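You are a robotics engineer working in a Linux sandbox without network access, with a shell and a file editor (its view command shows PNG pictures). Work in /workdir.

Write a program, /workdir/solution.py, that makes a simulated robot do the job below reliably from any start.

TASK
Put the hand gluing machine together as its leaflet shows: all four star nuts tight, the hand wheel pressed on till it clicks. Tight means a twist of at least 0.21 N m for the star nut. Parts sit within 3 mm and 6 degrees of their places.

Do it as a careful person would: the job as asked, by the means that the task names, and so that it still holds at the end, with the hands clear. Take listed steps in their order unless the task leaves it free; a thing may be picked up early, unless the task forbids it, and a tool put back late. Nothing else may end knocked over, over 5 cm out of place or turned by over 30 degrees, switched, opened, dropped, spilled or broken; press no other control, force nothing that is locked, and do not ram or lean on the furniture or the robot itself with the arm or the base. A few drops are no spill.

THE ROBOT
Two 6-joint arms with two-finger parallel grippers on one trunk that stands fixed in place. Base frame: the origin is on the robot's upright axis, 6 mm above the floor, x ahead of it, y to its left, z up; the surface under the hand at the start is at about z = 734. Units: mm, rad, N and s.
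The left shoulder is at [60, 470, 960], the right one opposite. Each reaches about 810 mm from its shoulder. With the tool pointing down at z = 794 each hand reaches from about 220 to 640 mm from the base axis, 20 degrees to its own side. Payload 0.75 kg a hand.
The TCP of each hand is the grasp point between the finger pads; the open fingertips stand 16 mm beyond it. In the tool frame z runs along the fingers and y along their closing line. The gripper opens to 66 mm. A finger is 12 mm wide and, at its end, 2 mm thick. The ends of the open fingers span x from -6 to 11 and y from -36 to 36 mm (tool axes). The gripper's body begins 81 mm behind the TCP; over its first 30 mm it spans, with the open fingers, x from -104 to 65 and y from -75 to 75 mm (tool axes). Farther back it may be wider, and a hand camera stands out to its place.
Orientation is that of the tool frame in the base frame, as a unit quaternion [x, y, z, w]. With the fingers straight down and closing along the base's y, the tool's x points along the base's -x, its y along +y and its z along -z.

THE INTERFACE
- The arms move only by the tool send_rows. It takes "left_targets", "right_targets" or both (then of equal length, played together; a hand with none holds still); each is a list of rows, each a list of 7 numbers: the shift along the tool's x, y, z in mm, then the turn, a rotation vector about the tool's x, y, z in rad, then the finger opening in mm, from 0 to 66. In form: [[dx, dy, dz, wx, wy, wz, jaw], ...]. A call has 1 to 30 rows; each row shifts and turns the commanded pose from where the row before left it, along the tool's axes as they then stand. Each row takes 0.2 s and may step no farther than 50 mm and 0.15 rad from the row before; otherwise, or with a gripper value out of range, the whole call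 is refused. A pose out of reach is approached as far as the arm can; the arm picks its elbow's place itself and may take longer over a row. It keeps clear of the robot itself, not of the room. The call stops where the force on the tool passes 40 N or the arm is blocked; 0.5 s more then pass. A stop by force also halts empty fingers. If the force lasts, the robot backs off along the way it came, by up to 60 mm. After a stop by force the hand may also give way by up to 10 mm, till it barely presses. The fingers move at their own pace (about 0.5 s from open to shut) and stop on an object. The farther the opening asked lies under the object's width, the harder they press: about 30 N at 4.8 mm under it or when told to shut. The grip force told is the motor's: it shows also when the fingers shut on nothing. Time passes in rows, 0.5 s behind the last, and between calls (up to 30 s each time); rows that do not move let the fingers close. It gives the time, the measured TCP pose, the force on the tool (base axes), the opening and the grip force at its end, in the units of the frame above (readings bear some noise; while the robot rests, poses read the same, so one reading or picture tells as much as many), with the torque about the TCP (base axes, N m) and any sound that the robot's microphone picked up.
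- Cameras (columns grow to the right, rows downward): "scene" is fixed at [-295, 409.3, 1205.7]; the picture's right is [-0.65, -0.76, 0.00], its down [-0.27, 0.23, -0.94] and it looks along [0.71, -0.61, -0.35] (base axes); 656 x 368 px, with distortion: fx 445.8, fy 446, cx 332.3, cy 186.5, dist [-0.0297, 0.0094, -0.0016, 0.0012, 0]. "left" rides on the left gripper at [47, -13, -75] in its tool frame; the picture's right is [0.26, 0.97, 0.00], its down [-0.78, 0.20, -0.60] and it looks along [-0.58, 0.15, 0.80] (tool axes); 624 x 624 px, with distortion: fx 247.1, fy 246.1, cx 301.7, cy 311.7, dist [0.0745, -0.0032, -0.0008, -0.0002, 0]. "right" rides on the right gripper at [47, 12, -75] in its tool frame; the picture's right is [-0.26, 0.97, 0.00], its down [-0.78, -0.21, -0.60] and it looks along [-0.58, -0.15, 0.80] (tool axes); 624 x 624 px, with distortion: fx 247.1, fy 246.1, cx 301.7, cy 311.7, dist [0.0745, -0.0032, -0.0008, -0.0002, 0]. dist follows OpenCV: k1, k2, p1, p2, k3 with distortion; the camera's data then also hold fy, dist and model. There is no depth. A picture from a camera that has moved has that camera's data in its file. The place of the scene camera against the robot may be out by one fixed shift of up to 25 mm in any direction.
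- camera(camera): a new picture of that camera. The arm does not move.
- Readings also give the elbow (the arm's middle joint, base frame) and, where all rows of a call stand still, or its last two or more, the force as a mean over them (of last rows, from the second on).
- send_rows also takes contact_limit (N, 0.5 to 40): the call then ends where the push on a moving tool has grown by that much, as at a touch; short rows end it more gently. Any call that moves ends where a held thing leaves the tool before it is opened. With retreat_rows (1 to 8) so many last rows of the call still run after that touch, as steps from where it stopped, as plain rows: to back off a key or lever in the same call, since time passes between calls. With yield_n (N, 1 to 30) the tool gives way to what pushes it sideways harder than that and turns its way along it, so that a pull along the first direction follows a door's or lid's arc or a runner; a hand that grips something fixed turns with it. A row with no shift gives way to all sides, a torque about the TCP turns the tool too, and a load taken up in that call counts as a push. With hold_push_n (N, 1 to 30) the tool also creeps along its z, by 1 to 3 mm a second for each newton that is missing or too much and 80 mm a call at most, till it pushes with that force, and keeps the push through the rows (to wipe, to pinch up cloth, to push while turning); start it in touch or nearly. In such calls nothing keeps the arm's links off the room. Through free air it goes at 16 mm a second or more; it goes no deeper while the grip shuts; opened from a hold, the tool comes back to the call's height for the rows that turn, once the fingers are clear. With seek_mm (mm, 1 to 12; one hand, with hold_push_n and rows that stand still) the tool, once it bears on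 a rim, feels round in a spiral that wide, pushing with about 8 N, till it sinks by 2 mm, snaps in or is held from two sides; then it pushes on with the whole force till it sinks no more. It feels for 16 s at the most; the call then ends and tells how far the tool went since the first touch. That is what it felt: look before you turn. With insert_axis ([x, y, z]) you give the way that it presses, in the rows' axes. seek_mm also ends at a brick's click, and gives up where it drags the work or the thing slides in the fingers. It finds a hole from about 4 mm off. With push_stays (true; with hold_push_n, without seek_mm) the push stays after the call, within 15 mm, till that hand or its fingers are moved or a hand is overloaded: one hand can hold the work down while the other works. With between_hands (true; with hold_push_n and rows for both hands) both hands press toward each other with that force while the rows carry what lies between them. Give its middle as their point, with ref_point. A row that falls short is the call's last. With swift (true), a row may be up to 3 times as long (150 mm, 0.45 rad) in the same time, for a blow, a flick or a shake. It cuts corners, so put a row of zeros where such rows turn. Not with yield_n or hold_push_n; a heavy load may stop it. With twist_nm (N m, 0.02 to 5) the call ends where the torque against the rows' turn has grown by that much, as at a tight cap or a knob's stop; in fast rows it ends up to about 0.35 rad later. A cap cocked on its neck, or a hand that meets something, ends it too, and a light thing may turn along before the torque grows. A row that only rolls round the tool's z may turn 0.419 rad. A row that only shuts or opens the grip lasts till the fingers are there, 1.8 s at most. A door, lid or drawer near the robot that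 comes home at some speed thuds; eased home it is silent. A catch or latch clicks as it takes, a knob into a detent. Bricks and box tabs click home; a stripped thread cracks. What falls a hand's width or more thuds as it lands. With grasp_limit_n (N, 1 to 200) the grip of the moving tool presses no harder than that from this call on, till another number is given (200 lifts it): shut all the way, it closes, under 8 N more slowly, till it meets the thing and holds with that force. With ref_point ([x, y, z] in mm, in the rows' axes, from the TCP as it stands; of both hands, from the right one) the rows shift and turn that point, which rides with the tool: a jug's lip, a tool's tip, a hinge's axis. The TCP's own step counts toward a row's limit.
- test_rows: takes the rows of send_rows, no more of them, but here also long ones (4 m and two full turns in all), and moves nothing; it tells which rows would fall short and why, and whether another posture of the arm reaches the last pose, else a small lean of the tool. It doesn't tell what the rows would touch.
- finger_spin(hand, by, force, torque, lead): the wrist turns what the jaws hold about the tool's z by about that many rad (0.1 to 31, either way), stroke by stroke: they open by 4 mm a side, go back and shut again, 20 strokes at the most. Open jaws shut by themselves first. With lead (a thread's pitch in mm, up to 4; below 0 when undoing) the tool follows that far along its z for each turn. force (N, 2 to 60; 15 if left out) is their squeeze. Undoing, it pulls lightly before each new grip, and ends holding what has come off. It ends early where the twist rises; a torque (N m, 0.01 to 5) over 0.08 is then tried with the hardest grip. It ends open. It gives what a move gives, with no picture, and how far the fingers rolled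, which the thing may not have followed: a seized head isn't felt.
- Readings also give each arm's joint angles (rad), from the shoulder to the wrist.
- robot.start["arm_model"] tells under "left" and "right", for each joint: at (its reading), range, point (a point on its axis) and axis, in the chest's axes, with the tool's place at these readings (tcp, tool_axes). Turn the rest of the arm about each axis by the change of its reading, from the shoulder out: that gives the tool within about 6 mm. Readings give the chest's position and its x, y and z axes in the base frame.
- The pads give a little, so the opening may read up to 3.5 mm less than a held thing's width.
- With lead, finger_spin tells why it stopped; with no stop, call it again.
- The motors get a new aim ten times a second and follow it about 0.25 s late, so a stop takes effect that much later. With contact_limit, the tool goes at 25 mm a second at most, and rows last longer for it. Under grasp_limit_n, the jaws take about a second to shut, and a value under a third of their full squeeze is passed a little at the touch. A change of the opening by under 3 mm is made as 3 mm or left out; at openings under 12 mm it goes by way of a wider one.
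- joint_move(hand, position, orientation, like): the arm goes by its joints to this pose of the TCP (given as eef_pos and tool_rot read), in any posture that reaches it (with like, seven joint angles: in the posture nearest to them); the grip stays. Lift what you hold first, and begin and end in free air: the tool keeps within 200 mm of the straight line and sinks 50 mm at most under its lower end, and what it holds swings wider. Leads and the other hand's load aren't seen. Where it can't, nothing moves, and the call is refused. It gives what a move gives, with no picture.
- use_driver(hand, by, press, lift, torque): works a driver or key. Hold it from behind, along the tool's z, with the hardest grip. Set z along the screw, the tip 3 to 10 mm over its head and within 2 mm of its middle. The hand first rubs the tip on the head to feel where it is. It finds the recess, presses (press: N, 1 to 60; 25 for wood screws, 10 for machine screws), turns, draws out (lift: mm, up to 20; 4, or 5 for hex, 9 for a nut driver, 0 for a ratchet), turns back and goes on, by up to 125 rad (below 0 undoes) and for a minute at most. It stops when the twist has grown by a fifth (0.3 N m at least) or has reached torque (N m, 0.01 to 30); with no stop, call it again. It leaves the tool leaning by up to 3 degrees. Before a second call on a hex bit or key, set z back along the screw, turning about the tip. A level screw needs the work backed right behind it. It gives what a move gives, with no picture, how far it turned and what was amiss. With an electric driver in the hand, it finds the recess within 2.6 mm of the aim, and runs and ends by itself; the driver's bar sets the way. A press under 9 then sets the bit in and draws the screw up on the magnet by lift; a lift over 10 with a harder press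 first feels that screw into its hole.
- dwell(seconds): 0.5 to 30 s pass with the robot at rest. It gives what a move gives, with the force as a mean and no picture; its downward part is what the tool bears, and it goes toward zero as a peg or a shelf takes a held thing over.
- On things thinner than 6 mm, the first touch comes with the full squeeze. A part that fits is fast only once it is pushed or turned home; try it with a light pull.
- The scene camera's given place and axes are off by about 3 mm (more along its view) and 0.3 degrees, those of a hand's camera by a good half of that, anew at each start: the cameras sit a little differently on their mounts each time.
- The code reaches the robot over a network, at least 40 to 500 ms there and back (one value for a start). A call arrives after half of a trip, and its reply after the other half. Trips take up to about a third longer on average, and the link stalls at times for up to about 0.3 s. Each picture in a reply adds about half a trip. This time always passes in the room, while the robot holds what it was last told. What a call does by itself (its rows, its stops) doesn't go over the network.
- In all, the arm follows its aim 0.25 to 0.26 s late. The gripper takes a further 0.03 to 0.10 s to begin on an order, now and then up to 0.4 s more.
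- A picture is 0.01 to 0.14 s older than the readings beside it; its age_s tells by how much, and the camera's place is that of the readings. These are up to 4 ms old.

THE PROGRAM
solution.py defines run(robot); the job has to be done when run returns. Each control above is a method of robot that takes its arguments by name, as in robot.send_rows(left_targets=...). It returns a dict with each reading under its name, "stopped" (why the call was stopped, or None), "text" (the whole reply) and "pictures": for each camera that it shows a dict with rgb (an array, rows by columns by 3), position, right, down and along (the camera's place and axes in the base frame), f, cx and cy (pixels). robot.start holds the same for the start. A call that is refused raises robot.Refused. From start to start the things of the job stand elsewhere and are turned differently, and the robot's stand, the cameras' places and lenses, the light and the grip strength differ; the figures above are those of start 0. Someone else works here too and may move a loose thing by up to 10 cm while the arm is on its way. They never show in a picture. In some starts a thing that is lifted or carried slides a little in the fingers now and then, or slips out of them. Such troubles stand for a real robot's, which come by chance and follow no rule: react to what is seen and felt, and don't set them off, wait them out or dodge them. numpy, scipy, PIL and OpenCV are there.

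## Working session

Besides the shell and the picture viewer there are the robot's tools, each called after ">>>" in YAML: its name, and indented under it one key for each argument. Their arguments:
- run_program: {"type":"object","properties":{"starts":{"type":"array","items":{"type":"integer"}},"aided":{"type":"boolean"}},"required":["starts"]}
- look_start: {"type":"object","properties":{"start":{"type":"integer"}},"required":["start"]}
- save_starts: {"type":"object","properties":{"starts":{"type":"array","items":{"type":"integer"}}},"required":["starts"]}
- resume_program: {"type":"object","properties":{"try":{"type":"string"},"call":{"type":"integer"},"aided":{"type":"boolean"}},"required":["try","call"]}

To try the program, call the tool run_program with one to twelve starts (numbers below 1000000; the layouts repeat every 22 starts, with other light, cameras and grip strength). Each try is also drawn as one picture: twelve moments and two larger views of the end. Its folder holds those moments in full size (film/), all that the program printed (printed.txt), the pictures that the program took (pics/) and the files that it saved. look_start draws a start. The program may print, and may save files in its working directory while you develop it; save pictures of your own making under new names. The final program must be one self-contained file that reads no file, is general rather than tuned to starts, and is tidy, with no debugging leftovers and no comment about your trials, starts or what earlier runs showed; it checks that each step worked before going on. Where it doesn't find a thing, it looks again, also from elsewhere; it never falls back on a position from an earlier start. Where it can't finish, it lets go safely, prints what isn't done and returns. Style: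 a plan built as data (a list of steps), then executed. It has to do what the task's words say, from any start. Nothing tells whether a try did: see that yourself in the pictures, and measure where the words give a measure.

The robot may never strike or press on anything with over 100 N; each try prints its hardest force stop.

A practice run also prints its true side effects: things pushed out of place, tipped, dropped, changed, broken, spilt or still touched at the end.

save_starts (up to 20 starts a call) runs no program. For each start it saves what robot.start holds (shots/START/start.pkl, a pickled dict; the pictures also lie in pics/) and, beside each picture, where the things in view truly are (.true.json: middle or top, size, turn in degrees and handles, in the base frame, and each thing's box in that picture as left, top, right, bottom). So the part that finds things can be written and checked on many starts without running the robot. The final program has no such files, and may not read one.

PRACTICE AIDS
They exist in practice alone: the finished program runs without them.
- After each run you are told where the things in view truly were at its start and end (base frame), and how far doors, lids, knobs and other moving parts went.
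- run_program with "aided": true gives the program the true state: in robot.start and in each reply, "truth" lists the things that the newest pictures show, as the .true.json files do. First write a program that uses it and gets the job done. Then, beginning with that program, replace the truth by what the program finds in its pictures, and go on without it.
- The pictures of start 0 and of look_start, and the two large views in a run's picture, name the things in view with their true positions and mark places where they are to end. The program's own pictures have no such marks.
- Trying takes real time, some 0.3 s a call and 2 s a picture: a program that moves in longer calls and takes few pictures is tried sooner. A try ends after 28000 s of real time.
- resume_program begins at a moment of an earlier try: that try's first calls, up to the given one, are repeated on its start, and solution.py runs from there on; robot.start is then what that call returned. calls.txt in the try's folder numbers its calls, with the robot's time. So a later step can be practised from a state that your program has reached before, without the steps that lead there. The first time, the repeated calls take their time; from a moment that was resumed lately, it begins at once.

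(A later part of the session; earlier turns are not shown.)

```bash
cd /workdir; cat src/h_work.py
```

```text
from g_plan import *
# ---------------------------------------------------------------- handling parts

def show(*a):  #DEV
    for f in SHOW: f(*a)  #DEV
SHOW = []  #DEV
def mm(v): return v * [1, 1, 1, 1 / DEG, 1 / DEG, 1 / DEG]  #DEV
PADS = np.array([3.5, 0, 9])    # the middle of the finger pads, in the tool's axes
THREAD, LEAD = 8.6, 0.2         # how far above its seat a nut meets the thread, and how far it sinks per rad
NOTCH = np.pi / NUT.folds       # the turn after which the fingers fit a nut again
TIGHT = 0.45                    # the twist, as read, that leaves a nut surely over 0.21 N m


class Lost(Trouble):
    """A part is not where it was thought to be."""

    def __init__(self, thing, what):
        super().__init__(f"the {thing.kind.name} {what}")
        self.thing = thing


class Worker(Arm):
    """An arm that picks parts up, measures them in its fingers, and puts them in place."""

    def __init__(self, robot, name):
        super().__init__(robot, name)
        self.bench = None
        self.load = None        # the part in the fingers
        self.held = np.eye(4)   # its pose in the tool's axes
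        self.hold_score = 0.0   # how well that pose fitted the last picture

    def travel(self, tool):
        """Takes the hand, with what it holds, over everything to a pose."""
        points = hand_points(max(self.width, self.opening) + 3)
        if self.load:
            points = np.vstack([points, apply(self.held, thinned(self.load.kind.shape.cloud, 8))])
        goal, room = self.chain.inverse(tool)
        if room < -0.2:
            raise Trouble(f"the {self.name} arm does not reach")
        if abs(goal - self.goal).max() > 0.02:
            across, down = route(self.chain, self.bench.terrain(), self.goal, goal, points)
            self.regain_aim()
            self.follow(self.paced(across, 38), rest=1)
            if len(down) > 1:
                self.follow(self.paced(down, 22), rest=1)

    def measure(self, thing, pictures):
        """Refines the pose of a loose part."""
        shape = thing.kind.shape
        slack = np.array([6, 6, 2, 0.01, 0.01, 0.15])
        place, score = fit(shape, thing.pose, pictures, slack, screens=self.bench.screens(thing), reach=4)
        log("   measure", thing.kind.name, mm(difference(place, thing.pose)), "%.2f" % score)  #DEV
        show("measure", pictures[-1], [(shape, place)], score)  #DEV
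        if score < thing.kind.proof:
            raise Lost(thing, "is not where it was")
        thing.pose = place

    def measure_load(self, picture, rough=False):
        """Refines the pose of the part in the fingers, and searches more widely if it seems to have slid."""
        shape, axes, screens = self.load.kind.shape, picture.tool @ pose(PADS), self.bench.screens()
        prior = picture.tool @ self.held
        place, score = fit(shape, prior, [picture], np.array([2, 0.7, 2, 0.015, 0.06, 0.015]), axes, screens)
        if rough or score < self.hold_score - 0.1:
            slack = np.array([5, 2, 4, 0.4, 0.3, 0.6] if rough else [7, 0.7, 7, 0.02, 0.4, 0.02])
            changes = slack * np.random.default_rng(0).uniform(-1, 1, (60 if rough else 25, 6))
            guesses = (axes @ pose(change[:3], change[3:]) @ inv(axes) @ prior for change in changes)
            other = max((fit(shape, guess, [picture], slack, axes, screens, 5, prior) for guess in guesses), key=SCORE)
            log("   WIDE %.2f %.2f" % (score, other[1]))  #DEV
            if other[1] > score + 0.03:
                place, score = fit(shape, other[0], [picture], slack, axes, screens, prior=prior)
        log("   in hand", mm(difference(inv(picture.tool) @ place, self.held)), "%.2f" % score)  #DEV
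        show("inhand", picture, [(shape, place)], score)  #DEV
        self.held, self.hold_score = inv(picture.tool) @ place, score

    def sighted_frame(self, picture, frame, point):
        """The machine's frame as this arm sees it from near a point of it."""
        screens = self.bench.screens()[1:] + ([(self.load.kind.shape, picture.tool @ self.held)] if self.load else [])
        slack = np.array([3, 3, 3, 0.005, 0.005, 0.005])
        place, score = fit(FRAME, frame, [picture], slack, frame @ pose(point), screens)
        log("   frame", mm(difference(inv(frame) @ place @ pose(point), pose(point))), "%.2f" % score)  #DEV
        show("frame", picture, [(FRAME, place)] + screens[-1:], score)  #DEV
        return place if score > 0.3 else frame

    def pick(self, move):
        """Closes in on a part under the camera's eye, pinches it and lifts it clear."""
        thing, grasp, width = move.thing, move.grasp.tools, move.grasp.widths
        thing.pose = move.origin
        tool = thing.pose @ grasp
        roomy = self.bench.terrain(thing).clearance(tool[None], hand_points(width + 18))[0] >= 5
        self.opening = min(width + (18 if roomy else PICK_SPARE), OPEN)
        rim = apply(thing.pose, thing.kind.shape.corners)[:, 2].max() - apply(tool, hand_points(self.opening))[:, 2].min()
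        above = (min(rim, 25) + 4) * Z
        self.travel(shifted(tool, above + 20 * Z))
        pictures = [self.picture()]
        self.measure(thing, pictures)
        self.line(shifted(thing.pose @ grasp, above))
        self.measure(thing, pictures + [self.picture()])
        tool = thing.pose @ grasp
        self.settle(shifted(tool, above), PADS, (1.5, 1.5, 3))
        self.line(tool, 10)
        self.settle(tool, PADS, (1, 1, 1.2), 3)
        slip = difference(inv(tool) @ self.tool, np.eye(4))
        self.shut(thing.kind.grip)
        log("   gripped", self.width, width, mm(slip))  #DEV
        if not (self.width > 4 if move.grasp.rough else max(width - 4.5, 1) < self.width < width + 3):
            raise Lost(thing, "was missed by the fingers")
        self.bench.things.remove(thing)
        self.load, self.hold_score = thing, 0.75
        self.held = inv(grasp @ pose(slip[:3] * [1, 0, 1], slip[3:] * Y))
        if move.grasp.rough:
            self.held = shifted(self.held, -Y * apply(self.held, thing.kind.shape.middle) * (thing.kind is not BAR))
        self.line(shifted(self.tool, 35 * Z), 10)
        self.measure_load(self.picture(), move.grasp.rough)

    def let_go(self, place, spare, height):
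        """Leaves the held part at a pose, and lifts the hand."""
        self.load.pose = place
        self.bench.things.append(self.load)
        self.load = None
        self.open(self.width + spare)
        self.follow(self.paced([self.angles, raised(self.chain, self.angles, height, leaning=True)], 12))

    def back_off(self):
        """After trouble, frees the hand and lifts it; returns the part that it has dropped, if any."""
        dropped = self.load if self.width < 1 or "left the tool" in (self.reply["stopped"] or "") else None
        if dropped:
            dropped.pose = self.tool @ self.held
            self.send([], 3)
            self.load, dropped = (None, dropped) if self.width < 1 else (self.load, None)
        if not self.load and not self.opening:
            self.open(self.width + PICK_SPARE)
        self.follow(self.paced([self.angles, raised(self.chain, self.angles, 30, leaning=True)], 10))
        return dropped

    def advance(self, target, way, speed=5):
        """Moves the held part to a pose against `way`; returns by how much something keeps it back."""
        self.line(target @ inv(self.held), speed, free=False)
        lag = self.miss()[:3] @ way
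        if lag < 2:
            self.learn()
        return lag

    def set_down(self, move):
        """Sets the held part down on the bench."""
        thing = self.load
        self.travel(shifted(move.target, 35 * Z) @ inv(self.held))
        self.measure_load(self.picture())
        above = shifted(move.target, 6 * Z) @ inv(self.held)
        self.line(above)
        self.settle(above, self.held[:3, 3], (2, 2, 2))
        for depth in (1, 4, 7):
            if self.advance(shifted(move.target, -depth * Z), Z) > 1.5:
                break
        self.let_go(shifted(move.target, difference(self.tool @ self.held, move.target)[:3] * [1, 1, 0]), PICK_SPARE + 3, 45)
        self.measure(thing, [self.picture()])

    def line_up(self, move):
        """Brings the held part just before the mouth of its seat; returns its pose there as seen from this arm."""
        frame, step = self.bench.frame, move.step
        seat, way, aside = inv(frame) @ move.target, np.array(step.way), step.aside * X
        self.travel(frame @ shifted(seat, step.start * way + aside) @ inv(self.held))
        for stops in ([step.start * way + aside, (step.entry + 12) * way + aside, (step.entry + 4) * way], []):
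            picture = self.picture()
            self.measure_load(picture)
            frame = self.sighted_frame(picture, frame, step.seat + step.entry * way)
            slid = norm(apply(self.held @ move.grasp.tools, HAND_CORNERS) - HAND_CORNERS).max() > 9
            last = shifted(move.target, move.drop * Z)[None]
            if slid and holds(self.chain, self.bench.terrain(), last, self.hold(), RELEASE_SPARE, Z).min() > move.cost + 4:
                raise Trouble(f"the {step.kind.name} has slid too far in the fingers")
            for stop in stops:
                self.line(frame @ shifted(seat, stop) @ inv(self.held), 12)
        return frame @ seat

    def hold(self):
        """The present hold on the part, as the only one of a set of grasps."""
        return Grasps(inv(self.held)[None], np.array([self.width]), np.zeros(1))

    def height(self, target, way=Z):
        return (apply(self.tool, self.held[:3, 3]) - target[:3, 3]) @ way

    def insert(self, target, way, entry, end):
        """Feeds the held part in till it is `end` short of the target, feeling round for the way where it sticks."""
        poised = shifted(target, np.clip(self.height(target, way), entry + 2, entry + 5) * way)
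        self.settle(poised @ inv(self.held), self.held[:3, 3], 0.6 + 1.4 * abs(way))
        across = np.linalg.svd(way[None])[2][1:]
        nudges = iter([radius * np.array([np.cos(2.4 * n), np.sin(2.4 * n)]) @ across for n, radius in enumerate(np.linspace(1.5, 4, 9))])
        nudge, stride = np.zeros(3), 8
        while nudge is not None and self.height(target, way) > end + 1.2:
            aim = max(self.height(target, way) - stride, end - 2.5)
            lag = self.advance(shifted(target, aim * way + nudge), way, stride / 2)
            log("    insert", "aim %.1f at %.1f" % (aim, self.height(target, way)), mm(difference(inv(target) @ self.tool @ self.held, np.eye(4))))  #DEV
            stride = 16 if lag < 2 else 7
            if lag > 3.5:
                nudge = next(nudges, None) if self.height(target, way) > end + 2.2 else None
        if self.height(target, way) > end + 4:
            raise Trouble(f"the {self.load.kind.name} stuck on its way in")

    def lower(self, move):
        """Lowers the held part into its seat and lets go."""
        target = self.line_up(move)
        self.insert(target, Z, move.step.entry, move.drop)
        if move.step.play < 2:
            self.settle(shifted(target, (move.drop + 1) * Z) @ inv(self.held), self.held[:3, 3], (1.5, 0.7, 1.5), 3)
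        self.let_go(move.target, move.grasp.widths - self.width + RELEASE_SPARE, 30)

    def screw(self, move):
        """Sets the held nut on its stud, runs it down stroke by stroke and tightens it."""
        def posture(angle, sunk):
            return self.chain.inverse(shifted(target, (THREAD - sunk) * Z) @ pose(turn=-angle * Z) @ inv(self.held))[0]

        def stroke(first, last, sunk, sinking=0.0):
            shares = np.linspace(0, 1, int(abs(last - first) / 0.28) + 2)[1:]
            return [posture(first + share * (last - first), min(sunk + share * sinking, THREAD + 1.5)) for share in shares]

        target = self.line_up(move)
        self.insert(target, Z, move.step.entry, THREAD)
        first, last = self.sweep(posture)
        angle = done = 0.0
        while done < 2 * THREAD / LEAD:
            before = self.tool @ self.held
            try:
                self.follow(stroke(angle, last, LEAD * done + 2, LEAD * (last - angle)), free=False, twist_nm=0.15)
                turn = last - angle
            except Stopped:
                turn = wrap(-heading((inv(before) @ self.tool @ self.held)[:3, 0]) - 2.9) + 2.9
                if self.tighten(target):
                    return self.let_go(move.target, 13, 30)
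            angle, done = angle + turn, done + max(turn, 0.3)
            sunk = min(LEAD * done, THREAD - 0.5)
            log("   turn done %.1f h %.1f" % (done, self.height(target)), self.reply[self.name + "_wrist_torque"], self.width)  #DEV
            self.follow([self.angles], free=False)
            self.open(42)
            self.follow(stroke(angle, first, sunk))
            self.settle(self.chain.forward(posture(first, sunk)), self.held[:3, 3], (1.6, 1.6, 2.5), 3)
            self.shut(15 if LEAD * done < THREAD else FULL_GRIP)
            angle = first
        self.let_go(move.target, 13, 30)
        raise Lost(move.thing, "did not come tight")

    def sweep(self, posture):
        """The angles between which the hand can turn a nut, with room left at the end to tighten it."""
        angles = np.arange(-26, 27) * NOTCH / 2
        q = np.array([posture(angle, THREAD - 2) for angle in angles])
        fine = np.isfinite(ease(self.chain, self.chain.forward(q), self.bench.table)[1])
        fine &= self.bench.terrain().arm_clearance(self.chain, q, hand_points(42)) > 0
        joined = fine[1:] & fine[:-1] & (abs(np.diff(q, axis=0)).max(1) < 0.8)
        back, forth = np.cumprod(joined[25::-1]).sum(), np.cumprod(joined[26:]).sum()
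        log("   sweep", back, forth)  #DEV
        if back // 2 * 2 + forth < 3:
            raise Trouble("the hand cannot turn the nut")
        return -(back // 2) * NOTCH, (forth - 1) * NOTCH / 2

    def tighten(self, target):
        """Twists the held nut on in small steps with the full grip; returns whether it came tight."""
        self.shut()
        tool, axis, twists = self.tool, pose(target[:3, 3]), [0.0]
        for angle in 0.035 * np.arange(1, 16):
            self.follow([self.chain.inverse(axis @ pose(turn=-angle * Z) @ inv(axis) @ tool)[0]], free=False)
            twists.append(self.reply[self.name + "_wrist_torque"][2])
            log("   tighten %.2f twist %.2f lag %.0f h %.1f" % (angle, twists[-1], self.miss()[5] * 1e3, self.height(target)))  #DEV
            if min(twists[-2:]) > TIGHT or (angle > 0.15 and max(twists) < 0.2) or self.angles[5] * self.chain.sign > 2.99:
                break
        self.follow([self.angles], free=False)
        return min(twists[-2:]) > TIGHT

    def press(self, move):
        """Slides the held wheel onto the shaft and pushes harder and harder till it clicks."""
        target, way = self.line_up(move), self.bench.frame[:3, :3] @ move.step.way
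        self.sounds = ""
        self.insert(target, way, move.step.entry, 1)
        for depth in range(8, 50, 3):
            if "snap" in self.sounds or "click" in self.sounds:
                self.follow([self.angles], free=False)
                return self.let_go(move.target, OPEN, 35)
            try:
                self.line(shifted(target, -depth * way) @ inv(self.held), 20, free=False)
            except Stopped:
                pass
            log("   press", depth, "h %.1f" % self.height(target, way), self.reply[self.name + "_force"], self.sounds)  #DEV
        self.line(shifted(target, move.step.start * way) @ inv(self.held), 10)
        raise Trouble("the hand wheel did not click")
```

```bash
cd /workdir; cat src/i_job.py
```

```text
from h_work import *
# ---------------------------------------------------------------- the job

SURVEY = {  # places of the hand, with yaw, pitch and roll in degrees
    "left": [(300, 150, 1030, 135, -45, -15), (450, 250, 1030, 165, -30, 0), (450, 250, 1030, 180, -30, 15),
             (400, 50, 980, -165, -45, -15), (350, 200, 980, -90, -15, 15), (450, -50, 980, -75, 30, 15),
             (400, -50, 980, 105, -30, 0), (300, 200, 980, 0, -15, -30), (450, 300, 1030, 15, 0, -30)],
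    "right": [(450, -400, 980, -75, -15, 30), (450, -250, 980, -105, -45, 0), (450, -100, 980, -75, 30, 15),
              (450, -500, 1000, 180, -30, -15), (400, -650, 980, -165, -45, 15), (350, -500, 1030, -135, -45, 15),
              (300, -650, 980, -150, -45, -15), (350, -600, 980, 15, -30, 0), (250, -650, 1030, -15, 30, 30),
              (400, -650, 980, 105, -15, -30), (450, -150, 980, 120, -15, 0), (400, 0, 980, -150, -45, -15),
              (250, -200, 1030, -165, -45, 15), (300, -300, 980, 135, -30, -30), (300, -500, 980, 90, -45, 0)],
}


class Job:
    """Chooses and makes the moves that the steps need, with whichever arm is better placed."""

    def __init__(self, robot):
        self.workers = {worker.chain: worker for worker in (Worker(robot, name) for name in SURVEY)}
        self.rng = np.random.default_rng(0)
        self.bench = None
        self.steps = list(PLAN)     # those still to be done
        self.worker = None          # the arm that moved last
        self.failed = []            # the moves of this step that went wrong

    def survey(self):
        """Pictures of the whole bench from high above it, by one arm after the other."""
        def go(worker, tool, rest):
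            worker.follow(worker.paced(np.linspace(worker.goal, worker.nominal.inverse(tool)[0], 12), 38), rest=rest)

        pictures = []
        for worker, other in itertools.permutations(self.workers.values()):
            go(other, parked(other.chain), 0)
            for view in np.array(SURVEY[worker.name]):
                go(worker, pose(view[:3], pointing_down(*view[3:] * DEG)), 3)
                pictures.append(worker.picture())
        return pictures

    def prepare(self):
        pictures = self.survey()
        self.bench = Bench(list(self.workers), pictures)
        for worker in self.workers.values():
            worker.bench = self.bench
            worker.read(worker.reply)
        self.bench.take_stock(pictures)

    def call(self, chain):
        """The arm that is to work next, once the other one is out of its way."""
        for other in self.workers.values():
            if other.chain is not chain and norm(difference(other.tool, parked(other.chain))[:3]) > 30:
                self.worker = other
                other.travel(parked(other.chain))
        self.worker = self.workers[chain]
        return self.worker

    def look_at(self, point, count, but=None):
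        """So many pictures of a point from different sides, by the arm that is better placed."""
        _, chain, tools = min((viewpoints(self.bench, chain, point, count, self.rng, but) for chain in self.workers),
                              key=operator.itemgetter(0))
        worker, pictures = self.call(chain), []
        for tool in tools:
            worker.travel(tool)
            if worker.opening < OPEN:
                worker.open(OPEN)
            pictures.append(worker.picture())
        return pictures

    def search(self, thing):
        """Looks for a part round where it was last seen, then all over the bench."""
        spots = grid((300, -600), (600, 301), 225.0, self.bench.table + 20).reshape(-1, 3)
        for spot in [np.r_[thing.middle[:2], self.bench.table + 20], *sorted(spots, key=lambda s: norm(s - thing.middle))]:
            if self.bench.find_again(thing, self.look_at(spot, 5), spot):
                return
        raise Trouble(f"the {thing.kind.name} was not found")

    def needs(self, thing):
        """For each arm, the costs of fitting a part in the next step that takes its kind."""
        step = next(step for step in self.steps if step.kind is thing.kind)
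        return {chain: seat_costs(chain, self.bench.terrain(thing), self.bench.frame, step) for chain in self.workers}

    def picks(self, thing):
        """The ways of picking a part up; those like one that has failed cost more."""
        ways = picks_of(self.workers, self.bench.terrain(thing), thing)
        for picks, move in itertools.product(ways, self.failed):
            if move.chain is picks.chain and move.thing is thing:
                picks.costs += 1.5 * likeness(thing.kind.turns[:, None] @ picks.grasps.tools, move.grasp.tools).max(0)
        return ways

    def staged(self, ways, avoid=None):
        needs = {chain: costs.min((0, 1)) for chain, costs in self.needs(ways[0].thing).items()}
        return staging(self.bench, ways, needs, self.rng, avoid)

    def clearing(self, tool, width, thing):
        """The best move that takes a loose part other than this one from where the hand is to be."""
        hand = hand_shape(min(width + PICK_SPARE, OPEN))
        others = [other for other in self.bench.loose() if other is not thing
                  and hand.distance(apply(inv(tool) @ other.pose, other.kind.shape.cloud)).min() < 4]
        return min((self.staged(self.picks(other), tool[:3, 3]) for other in others), key=COST, default=NO_MOVE)

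    def fetching(self, ways):
        """The best move that brings a part to a handier place, or first takes a neighbour out of its way."""
        thing, cost = ways[0].thing, min(map(COST, ways))
        if cost > AWKWARD:
            best = min(picks_of(self.workers, self.bench.bare_terrain(PLAN[:-len(self.steps)]), thing), key=COST)
            if best.cost + 3 < cost:
                origin, grasp = np.unravel_index(best.costs.argmin(), best.costs.shape)
                move = self.clearing(best.origins[origin] @ best.grasps.tools[grasp], best.grasps.widths[grasp], thing)
                if move.cost < cost + 8:
                    return move
        return self.staged(ways)

    def shut_in(self):
        """The loose parts that would be much harder to get at when their turn has come."""
        def cost(steps):
            return min(map(COST, picks_of(self.workers, self.bench.bare_terrain(steps), thing)))

        for thing in self.bench.loose():
            later = cost(PLAN[:max(n for n, step in enumerate(PLAN) if step.kind is thing.kind)])
            if later > AWKWARD and later > cost(PLAN[:-len(self.steps)]) + 1:
                yield thing

    def choose(self, step):
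        """The best next move for a step: one that fits its part, or one that prepares for that."""
        bench = self.bench
        for thing in self.shut_in() if step.shuts_in else ():
            if np.isfinite((move := self.fetching(self.picks(thing))).cost):
                return move
        things = list(filter(bench.on_machine, bench.loose(step.kind))) or bench.loose(step.kind)
        ways = sorted((self.picks(thing) for thing in things), key=lambda ways: min(map(COST, ways)))
        seats = self.needs(ways[0][0].thing)
        targets = np.array([bench.frame @ pose(step.seat) @ step.kind.turns] * len(step.drops))
        move, drop = min((picks.best_move(seats[picks.chain], targets) for picks in itertools.chain(*ways)
                          if not picks.grasps.rough), key=lambda pair: pair[0].cost)
        move.drop, move.step = step.drops[drop], step
        detour = 2 if step.kind.rolls == 1 else 6
        least = min(map(COST, ways[0])) + min(costs.min() for costs in seats.values())
        if move.cost >= min(least + detour + 1, 2 * AWKWARD):
            other = self.fetching(ways[0])
            if other.cost + detour < move.cost:
                return other
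        return move

    def put_away(self, worker):
        """The best move that sets down what an arm holds, as it holds it."""
        thing = worker.load
        thing.pose = worker.tool @ worker.held
        move = self.staged([Picks(worker.chain, thing, worker.hold(), thing.pose[None], np.zeros((1, 1)))])
        if not np.isfinite(move.cost):
            raise Trouble(f"there is no place to set the {thing.kind.name} down")
        return move

    def check_seat(self, move):
        """Makes sure by pictures, if need be from several sides, that a part sits in its seat."""
        bench, thing, step, pictures = self.bench, move.thing, move.step, []
        shape, slack = thing.kind.shape, np.array([3, 3, 5, 0.05, 0.05, 0.05])
        slack[4:] /= [thing.kind.rolls ** 2, 1]
        for look in (lambda: [self.worker.picture()], lambda: self.look_at(thing.middle, 3, thing)):
            for picture in look():
                picture.place(bench.frame @ inv(self.worker.sighted_frame(picture, bench.frame, step.seat)))
                pictures.append(picture)
            heights = np.arange(0, step.entry + 8, 4) if len(pictures) > 1 else [0]
            guesses = [shifted(move.target, height * bench.frame[:3, :3] @ step.way) @ pose(turn=spin * Z)
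                       for height in heights for spin in np.arange(6 if step.action == "screw" else 1) * NOTCH / 3]
            place, score = max((fit(shape, guess, pictures, slack, move.target, bench.screens(thing)) for guess in guesses), key=SCORE)
            error = difference(inv(move.target) @ place, np.eye(4))
            error[4:] *= [thing.kind.rolls == 1, thing.kind.folds < 3]
            log("   SEAT", thing.kind.name, mm(error), "%.2f" % score)  #DEV
            show("seat", pictures[-1], [(shape, place)], score)  #DEV
            if score > thing.kind.proof and (abs(error[:3]) < [2.6, step.play, 2.6]).all() and norm(error[3:]) < 5 * DEG:
                thing.fitted = True
                return
        if score < thing.kind.proof:
            raise Lost(thing, "is not in its seat")
        thing.pose = place
        raise Trouble(f"the {thing.kind.name} does not sit right")

    def make(self, move):
        """Carries a move out, and checks its result."""
        if not np.isfinite(move.cost):
            raise Trouble("no way was found to move the part")
        worker = self.call(move.chain)
        log("MOVE", move.thing.kind.name, move.step and move.step.where, worker.name, "cost %.1f" % move.cost, "drop", move.drop, "rough" * move.grasp.rough, mm(difference(move.grasp.tools, pose(turn=pointing_down(0)))), "t", worker.reply["t"])  #DEV
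        self.failed.append(move)
        worker.pick(move)
        if move.step:
            getattr(worker, move.step.action)(move)
            self.check_seat(move)
        else:
            worker.set_down(self.put_away(worker) if move.grasp.rough else move)
        self.failed.pop()

    def recover(self, trouble):
        """Gets back to empty hands and known parts."""
        lost = self.worker.back_off() or getattr(trouble, "thing", None)
        if self.worker.load:
            self.worker.measure_load(self.worker.picture(), rough=True)
            self.worker.set_down(self.put_away(self.worker))
        if lost:
            self.bench.things = [thing for thing in self.bench.things if thing is not lost]
            self.search(lost)

    def carry_out(self, step):
        """Makes moves till the step's part sits in its seat."""
        self.failed, trouble, troubles = [], None, 0
        for _ in range(30):
            try:
                if trouble:
                    self.recover(trouble)
                    trouble = None
                if not self.bench.loose(step.kind):
                    self.search(Thing(step.kind, self.bench.frame))
                snap(step)  #DEV
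                move = self.choose(step)
                self.make(move)
                if move.step:
                    return
            except Trouble as new:
                print(f"{step.kind.name} {step.where}: {new}")
                log("TROUBLE", new)  #DEV
                trouble, troubles = new, troubles + 1
                if troubles > 7:
                    break
        raise Trouble("too many tries")

    def clear_away(self):
        """Lets go of anything that is still held, and takes both hands away from the work."""
        for worker in sorted(self.workers.values(), key=lambda worker: worker is not self.worker):
            for _ in range(3):
                try:
                    if worker.load:
                        worker.set_down(self.put_away(worker))
                    worker.travel(parked(worker.chain))
                    break
                except Trouble:
                    worker.back_off()


def run(robot):
    job = Job(robot)
    HOOK[0] = job  #DEV
    try:
        job.prepare()
        while job.steps:
            job.carry_out(job.steps[0])
            job.steps.pop(0)
    except (Trouble, robot.Refused) as trouble:
        print("Stopping:", trouble)
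    if job.bench:
        job.clear_away()
    for step in job.steps:
        print(f"Not done: {step.kind.name} {step.where}")
    if not job.steps:
        print("The machine is put together.")
HOOK = [None, None]  #DEV
def snap(step): HOOK[1] and HOOK[1](step)  #DEV
```

```bash
cd /workdir/dev; cat stub.py; cat devrun.py; cat t22.py; cat an.py; cat m.py; cat l.sh; cat build.py; cat sub.py; ls; ls ..
```

```text
import sys; sys.path[:0]=['/workdir/dev']
from devrun import *
import i_job
def run(robot):
    def hook(step):
        D.job=i_job.HOOK[0];snap(step)
    i_job.HOOK[1]=hook
    i_job.run(setup(robot))
"""development wrapper: logging, overlays, snapshots"""
import sys,os,pickle,time,glob,traceback;sys.path[:0]=['/workdir/dev','/workdir/src']
from i_job import *
import i_job,h_work,f_find
from view import draw
cv2.setNumThreads(1)
try:
    import ctypes
    for l in glob.glob(os.path.dirname(np.__file__)+'/../numpy.libs/*openblas*'): ctypes.CDLL(l).scipy_openblas_set_num_threads64_(1)
except Exception as e: print(e)
np.set_printoptions(suppress=True,precision=1,linewidth=200)
class Count:
    def __init__(s,robot,n=0): s._r=robot;s.start=robot.start;s.Refused=robot.Refused;s.n=n;s.f=open('rec.pkl','wb');s.truth=None
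    def __getattr__(s,name):
        if name.startswith('__'): raise AttributeError(name)
        def call(**kw):
            r=getattr(s._r,name)(**kw);s.n+=1;s.truth=r.get('truth') or s.truth
            pickle.dump((name,kw,{k:v for k,v in r.items() if k!='pictures'},s.n),s.f);s.f.flush();return r
        return call
FIX=[*KINDS,*PLAN,FRAME,*[k.shape for k in KINDS]]
def dump(obj,path):
    class P(pickle.Pickler):
        def persistent_id(s,o):
            if isinstance(o,Count):return 'robot'
            if isinstance(o,Terrain):return 'none'
            for i,f in enumerate(FIX):
                if o is f:return i
    P(open(path,'wb')).dump(obj)
def load(path,robot=None):
    class U(pickle.Unpickler):
        def persistent_load(s,i):return robot if i=='robot' else None if i=='none' else FIX[i]
    o=U(open(path,'rb')).load()
    return o
def rundir(run,start='*'):return glob.glob(f'/workdir/runs/{int(run):03d}_*start{start}')[0]
class D:robot=None;job=None
def setup(robot,n=0):
    D.robot=robot=Count(robot,n);LOG[0]=True;os.makedirs('dbg',exist_ok=True);os.makedirs('snap',exist_ok=True);os.makedirs('pk',exist_ok=True)
    f=open('log.txt','w');import a_base
    a_base.print=lambda *a,**k:print('%4d'%robot.n,*a,file=f,flush=True)
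    def sh(label,p,things,score):
        c=things[-1] if label=='frame' and things[-1][0] is not FRAME else things[0]
        cv2.imwrite('dbg/%04d_%s.jpg'%(robot.n,label),draw(p,things,center=apply(c[1],c[0].middle),half=min(c[0].radius*1.2+(25 if label=='frame' else 8),110),n=420,label='%d %s %.2f'%(robot.n,label,score)))
    SHOW[:]=[sh];old=Arm.picture
    def pic(s):
        p=old(s);p.id=robot.n;pickle.dump((s.name,p.angles,p.opening,p.focal,p.middle,p.dist),open('pk/%d'%p.id,'wb'));return p
    Arm.picture=pic
    return robot
def snap(*extra):
    dump((D.job,extra),'snap/%d.pkl'%D.robot.n);log('SNAP')
def resume(robot,run,start,n):
    robot=setup(robot,n);D.job,extra=load(rundir(run,start)+'/snap/%d.pkl'%n,robot);D.job.bench.kept=None,None
    return D.job,extra
def getpic(run,start,n,job):
    d=rundir(run,start);name,angles,opening,f,m,dist=pickle.load(open(d+'/pk/%d'%n,'rb'))
    ids=sorted(int(f) for f in os.listdir(d+'/pk'));fs=sorted(glob.glob(d+'/pics/*.png'),key=lambda f:int(os.path.basename(f).split('_')[0]))
    rgb=cv2.imread(fs[ids.index(n)-len(ids)])[...,::-1]
    p=Picture(dict(rgb=rgb,f=f[0],fy=f[1],cx=m[0],cy=m[1],dist=dist),next(w.chain for w in job.workers.values() if w.name==name),angles,opening);p.id=n;return p
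from an import *
from mont import mont
out=[]
for run,st,n,kind in eval(sys.argv[1]):
    J=job(run,st,n-1);B=J.bench;ids=sorted(int(f) for f in os.listdir(rundir(run,st)+'/pk'));P=[getpic(run,st,k,J) for k in ids if k<=n][-5:] if 0 else [getpic(run,st,k,J) for k in [k for k in ids if k<=n][-5:]]
    d=np.array([p.tool[:3,:3]@unit(p.chain.camera[:3,2]+.6*Z) for p in P]);A=np.eye(3)-d[:,:,None]*d[:,None];spot=np.linalg.solve(A.sum(0),sum(a@p.eye for a,p in zip(A,P)))
    J2=job(run,st,n+400);c=B.loose(kind);th=max(c,key=lambda t:min([norm(t.middle-o.middle) for o in J2.bench.things]))
    B.things.remove(th);t=time.time()
    for seed in range(2):
        pl,sc=B.find_again(th,P,spot,np.random.default_rng(seed));print(run,st,n,kind.name,apply(pl,kind.shape.middle),np.round(pl[2,:3]*10),'%.2f %.0fs'%(sc,time.time()-t),flush=True)
    for p in P[:3]:out.append(draw(p,[(kind.shape,pl)],n=300,half=kind.shape.radius*1.6,label='%d %.2f'%(n,sc)))
mont(out,6,'/tmp/a.png')
from devrun import *
from view import *
def recs(run,start='*'):
    f=open(rundir(run,start)+'/rec.pkl','rb');out={}
    while True:
        try: r=pickle.load(f);out[r[3]]=r[:3]
        except Exception: return out
def job(run,start,n):
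    ns=sorted(int(os.path.basename(f)[:-4]) for f in glob.glob(rundir(run,start)+'/snap/*'));m=max([x for x in ns if x<=n] or ns[:1])
    J=load(rundir(run,start)+'/snap/%d.pkl'%m)[0];J.bench.kept=None,None;J.w={w.name:w for w in J.workers.values()};return J
def nearest(J,w,reply,k=3):
    w.read(reply);B=J.bench;out=[]
    for i,s in enumerate(finger_solids(w.width)+BODY):
        P=surface([s],2.5)
        for j,(sh,pl) in enumerate(B.screens()+B.holders):
            L=apply(inv(pl)@w.tool,P);d=sh.distance(L);out.append((d.min(),i,j,P[d.argmin()],L[d.argmin()]))
    for o in sorted(out,key=lambda o:o[0])[:k]:print('d %.1f hand solid %d obstacle %d'%o[:3],'tool pt',o[3],'obst pt',o[4])
def inframe(run,start,ns,J):
    "pictures whose poses are given in the machine frame's axes"
    P=[]
    for n in ns:
        p=getpic(run,start,n,J);F,sc=fit(FRAME,J.bench.frame,[p],np.array([3,3,3,.005,.005,.005]),screens=J.bench.screens()[1:])
        p.pose=inv(F)@p.pose;p.tool=inv(F)@p.tool;p.eye=p.pose[:3,3];P.append(p)
    return P
import sys,glob,cv2
from mont import mont
d=glob.glob(f'/workdir/runs/{int(sys.argv[1]):03d}_*start{sys.argv[2]}')[0];pat=sys.argv[3] if len(sys.argv)>3 else '';a,b=(int(sys.argv[4]),int(sys.argv[5])) if len(sys.argv)>5 else(0,99999)
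F=[f for f in sorted(glob.glob(d+'/dbg/*.jpg')) if any(p in f.split('/')[-1] for p in pat.split(',')) and a<=int(f.split('/')[-1][:4])<=b][:24]
mont([cv2.imread(f) if len(F)<=12 else cv2.resize(cv2.imread(f),(320,320),interpolation=cv2.INTER_AREA) for f in F],min(len(F),4) if len(F)<=12 else 6,'/tmp/a.png')
# l.sh run start from to [pattern] [width]
awk -v a=$3 -v b=$4 '$1>=a && $1<=b' /workdir/runs/$(printf %03d $1)_*start$2/log.txt | grep -E "${5:-.}" | sed 's/; the commanded pose.*measured one//; s/  */ /g; s/\[ /[/g; s/ \]/]/g' | cut -c1-${6:-150}
import glob,re,sys
out=[]
for f in sorted(glob.glob('/workdir/src/[a-i]_*.py')):
    L=[l for l in open(f).read().split('\n') if not l.rstrip().endswith('#DEV') and not re.match(r'from [a-i]_\w+ import \*',l)]
    out.append('\n'.join(L).strip('\n'))
s=re.sub(r'\n{4,}','\n\n\n','\n\n\n'.join(out))+'\n'
open(sys.argv[1] if len(sys.argv)>1 else '/workdir/solution.py','w').write(s);print(len(s.split('\n')),'lines')
def sub(f,a,b,n=1):
    f='/workdir/src/'+f+'.py' if '/' not in f else f
    s=open(f).read();assert s.count(a)>=1,('missing',f,a);assert n==0 or s.count(a)==n,('many',s.count(a),f,a);open(f,'w').write(s.replace(a,b))
def cut(f,a,b,new):
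    f='/workdir/src/'+f+'.py';s=open(f).read();assert s.count(a)==1,(a,s.count(a));i=s.index(a);j=s.index(b,i+1) if b else len(s);open(f,'w').write(s[:i]+new+s[j:])
__pycache__
an.py
bench.py
build.py
cal
cal2.pkl
cal2.py
cam.py
design.py
det.py
devrun.py
e.py
frame2.pkl
gt.py
kfit.py
l.sh
lagfit.py
lay.py
leaflet.png
lib0.py
m.py
m1.py
m2.py
m3.py
mfit.py
mon.sh
mont.py
ortho.py
plat.py
poses2_0.pkl
poses2_1.pkl
poses2_2.pkl
poses2_4.pkl
poses2_7.pkl
rec.py
s2.pkl
sfm.py
sheet.py
stub.py
sub.py
surv.py
t1.py
t10.py
t11.py
t12.py
t13.py
t14.py
t15.py
t16.py
t17.py
t18.py
t19.py
t2.py
t20.py
t21.py
t22.py
t3.py
t4.py
t5.py
t6.py
t7.py
t8.py
t9.py
tcal.py
tcal2.py
truths.py
tservo.py
view.py
dev
old
pics
runs
shots
solution.py
src
start0
```

```bash
cd /workdir; ls runs | tail -12; ls runs/022_*start8 runs/022_*start8/film; cat dev/view.py; cat dev/t16.py
```

```text
019_start2
020_start2
021_start0
021_start2
022_start10
022_start3
022_start4
022_start5
022_start6
022_start7
022_start8
022_start9
runs/022_start8:
calls.txt
dbg
film
film.png
log.txt
pics
pk
printed.txt
rec.pkl
snap
solution.py

runs/022_start8/film:
00_0s.png
01_59s.png
02_110s.png
03_228s.png
04_357s.png
05_546s.png
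06_789s.png
07_980s.png
08_1209s.png
09_1576s.png
10_1948s.png
11_2375s.png
import sys;sys.path[:0]=['/workdir/src','/workdir/dev']
from e_models import *
from mont import mont
np.set_printoptions(suppress=True,precision=1,linewidth=220)
def plane(p,F,o,a,b,ra,rb,s,grid=10,gamma=1):
    A,B=np.meshgrid(np.arange(ra[0],ra[1],s),np.arange(rb[1],rb[0],-s));W=apply(F,np.array(o)+A[...,None]*np.array(a)+B[...,None]*np.array(b))
    im=cv2.remap(p.rgb[...,::-1],p.project(W).astype('f4'),None,cv2.INTER_CUBIC);im=(255*(im/255)**gamma).astype('u1')
    if grid:
        ov=im.copy()
        for v in range(-1000,1000,grid):
            x=int(round((v-ra[0])/s));y=int(round((rb[1]-v)/s))
            cv2.line(ov,(x,0),(x,9999),(255,255,0));cv2.line(ov,(0,y),(9999,y),(255,255,0))
        im=cv2.addWeighted(im,.75,ov,.25,0)
        for v in range(-1000,1000,grid*(2 if grid/s<36 else 1)):
            cv2.putText(im,str(v),(int((v-ra[0])/s)-8,12),0,.4,(0,0,255));cv2.putText(im,str(v),(0,int((rb[1]-v)/s)+4),0,.4,(0,0,255))
    return im
def draw(p,things,center=None,half=None,n=600,gamma=.75,screens=(),label=None):
    C=p.eye
    if center is None: c=apply(things[0][1],things[0][0].middle)
    else: c=np.array(center,float)
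    half=half or things[0][0].radius*1.25
    d=unit(c-C);a=unit(np.cross(d,Z));b=np.cross(a,d)
    im=plane(p,np.eye(4),c,a,b,(-half,half),(-half,half),2*half/n,0,gamma)[:n,:n].copy()
    for sh,pl in things:
        pt,al,out=sh.outline(apply(inv(pl),C));ok=in_sight(p,apply(pl,pt+.6*out),list(things)+list(screens));W=apply(pl,pt[ok])-C
        W=W*(norm(c-C)/(W@d))[:,None]
        for x,y in zip((W@a+half)*n/2/half,(half-W@b)*n/2/half):
            if abs(x)<9999 and abs(y)<9999: cv2.circle(im,(int(x*16),int(y*16)),12,(255,0,255),-1,cv2.LINE_AA,4)
    cv2.putText(im,str(getattr(p,'id','') if label is None else label),(0,14),0,.5,(0,255,255));return im
def overlay(p,things):
    im=p.rgb[...,::-1].copy()
    for sh,pl in things:
        pt,al,out=sh.outline(apply(inv(pl),p.eye));ok=in_sight(p,apply(pl,pt+.6*out),[(sh,pl)])
        for x,y in p.project(apply(pl,pt[ok])): im[int(y+.5),int(x+.5)]=(255,0,255)
    cv2.putText(im,str(getattr(p,'id','')),(0,14),0,.5,(0,255,255));return im
def ortho(P,z,s=1.0,xr=(100,800),yr=(-850,450)):
    "median plan view; robot at the bottom"
    B,A=np.meshgrid(np.arange(yr[1],yr[0],-s),np.arange(xr[1],xr[0],-s));W=np.dstack([A,B,0*A+z]);ims=[];ws=[]
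    for p in P:
        px=p.project(W);m=sample(free_view(p,6),px)>0;d=p.eye-W;w=m*(d[...,2]/norm(d))**6
        ims.append(sample(p.rgb,px));ws.append(w.astype('f4'))
    ws=np.array(ws);im=sum(i*w[...,None] for i,w in zip(ims,ws))/(ws.sum(0)[...,None]+1e-9)
    return np.ascontiguousarray(im[...,::-1].astype('u1'))
# dry run of the planner on cached benches
from bench import *
from i_job import *
import i_job
for s in eval(sys.argv[1]):
    ch,P,B=bench(s);t0=time.time();out=[];J=Job.__new__(Job);J.workers={c:h for h,c in ch.items()};J.bench=B;J.rng=np.random.default_rng(0);J.failed=[]
    Q={c:c.inverse(parked(c))[0] for c in ch.values()};tr=0
    for i,st in enumerate(PLAN):
        J.steps=PLAN[i:]
        if not B.loose(st.kind):continue
        nm=lambda k:k.name.split()[-1][:3];o=nm(st.kind)+':'
        for _ in range(8):
            m=J.choose(st);fin=m.step;k=m.thing.kind
            if not np.isfinite(m.cost):o+='X';break
            o+=('('+nm(k)+')')*(k is not st.kind)+'%.0f%s'%(m.cost,J.workers[m.chain][0])+('v%d'%m.drop if m.drop and k not in(BLOCK,PAD) else '')+'~'*m.grasp.rough;g=m.grasp.tools;w=m.grasp.widths;c=m.chain;t=time.time()
            if m.grasp.rough and len(sys.argv)>2:print('   rough',nm(k),'w',w,'hc %.1f'%m.grasp.handicaps,'line',g[:3,1],'z',g[:3,2],'mid',apply(inv(g),k.shape.middle),'room',B.terrain(m.thing).arm_clearance(c,c.inverse((m.origin@g)[None])[0],hand_points(min(w+11,66))))
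            try:
                pts=hand_points(min(w+14,69));q=c.inverse(shifted(m.origin@g,40*Z))[0];route(c,B.terrain(),Q[c],q,pts)
                pts=np.vstack([hand_points(w+3),apply(inv(g),thinned(k.shape.cloud,8))]);q2=c.inverse(shifted(m.target@g,B.frame[:3,:3]@(np.array(st.way)*st.start+st.aside*X) if fin else 35*Z))[0];route(c,B.terrain(m.thing),q,q2,pts);Q[c]=q2
            except Trouble:
                o+='!route';f=sys.exc_info()[2].tb_next.tb_frame.f_locals
                if len(sys.argv)>2:print(k.name,f['start'],f['goal'],[[int(x[1]) for x in f['ladder'](f[k])] for k in('start','goal')],[f['margin'](f[k][None]) for k in('start','goal')],folded(c,np.array([f['start'],f['goal']])))
            tr+=time.time()-t;m.thing.pose=m.target
            if fin:m.thing.fitted=True;break
            o+='>'
        if m.cost>4.5 or '>' in o or '!' in o:out.append(o)
    print(s,'%.0fs(%.0f)'%(time.time()-t0,tr),' '.join(out),flush=True)
```

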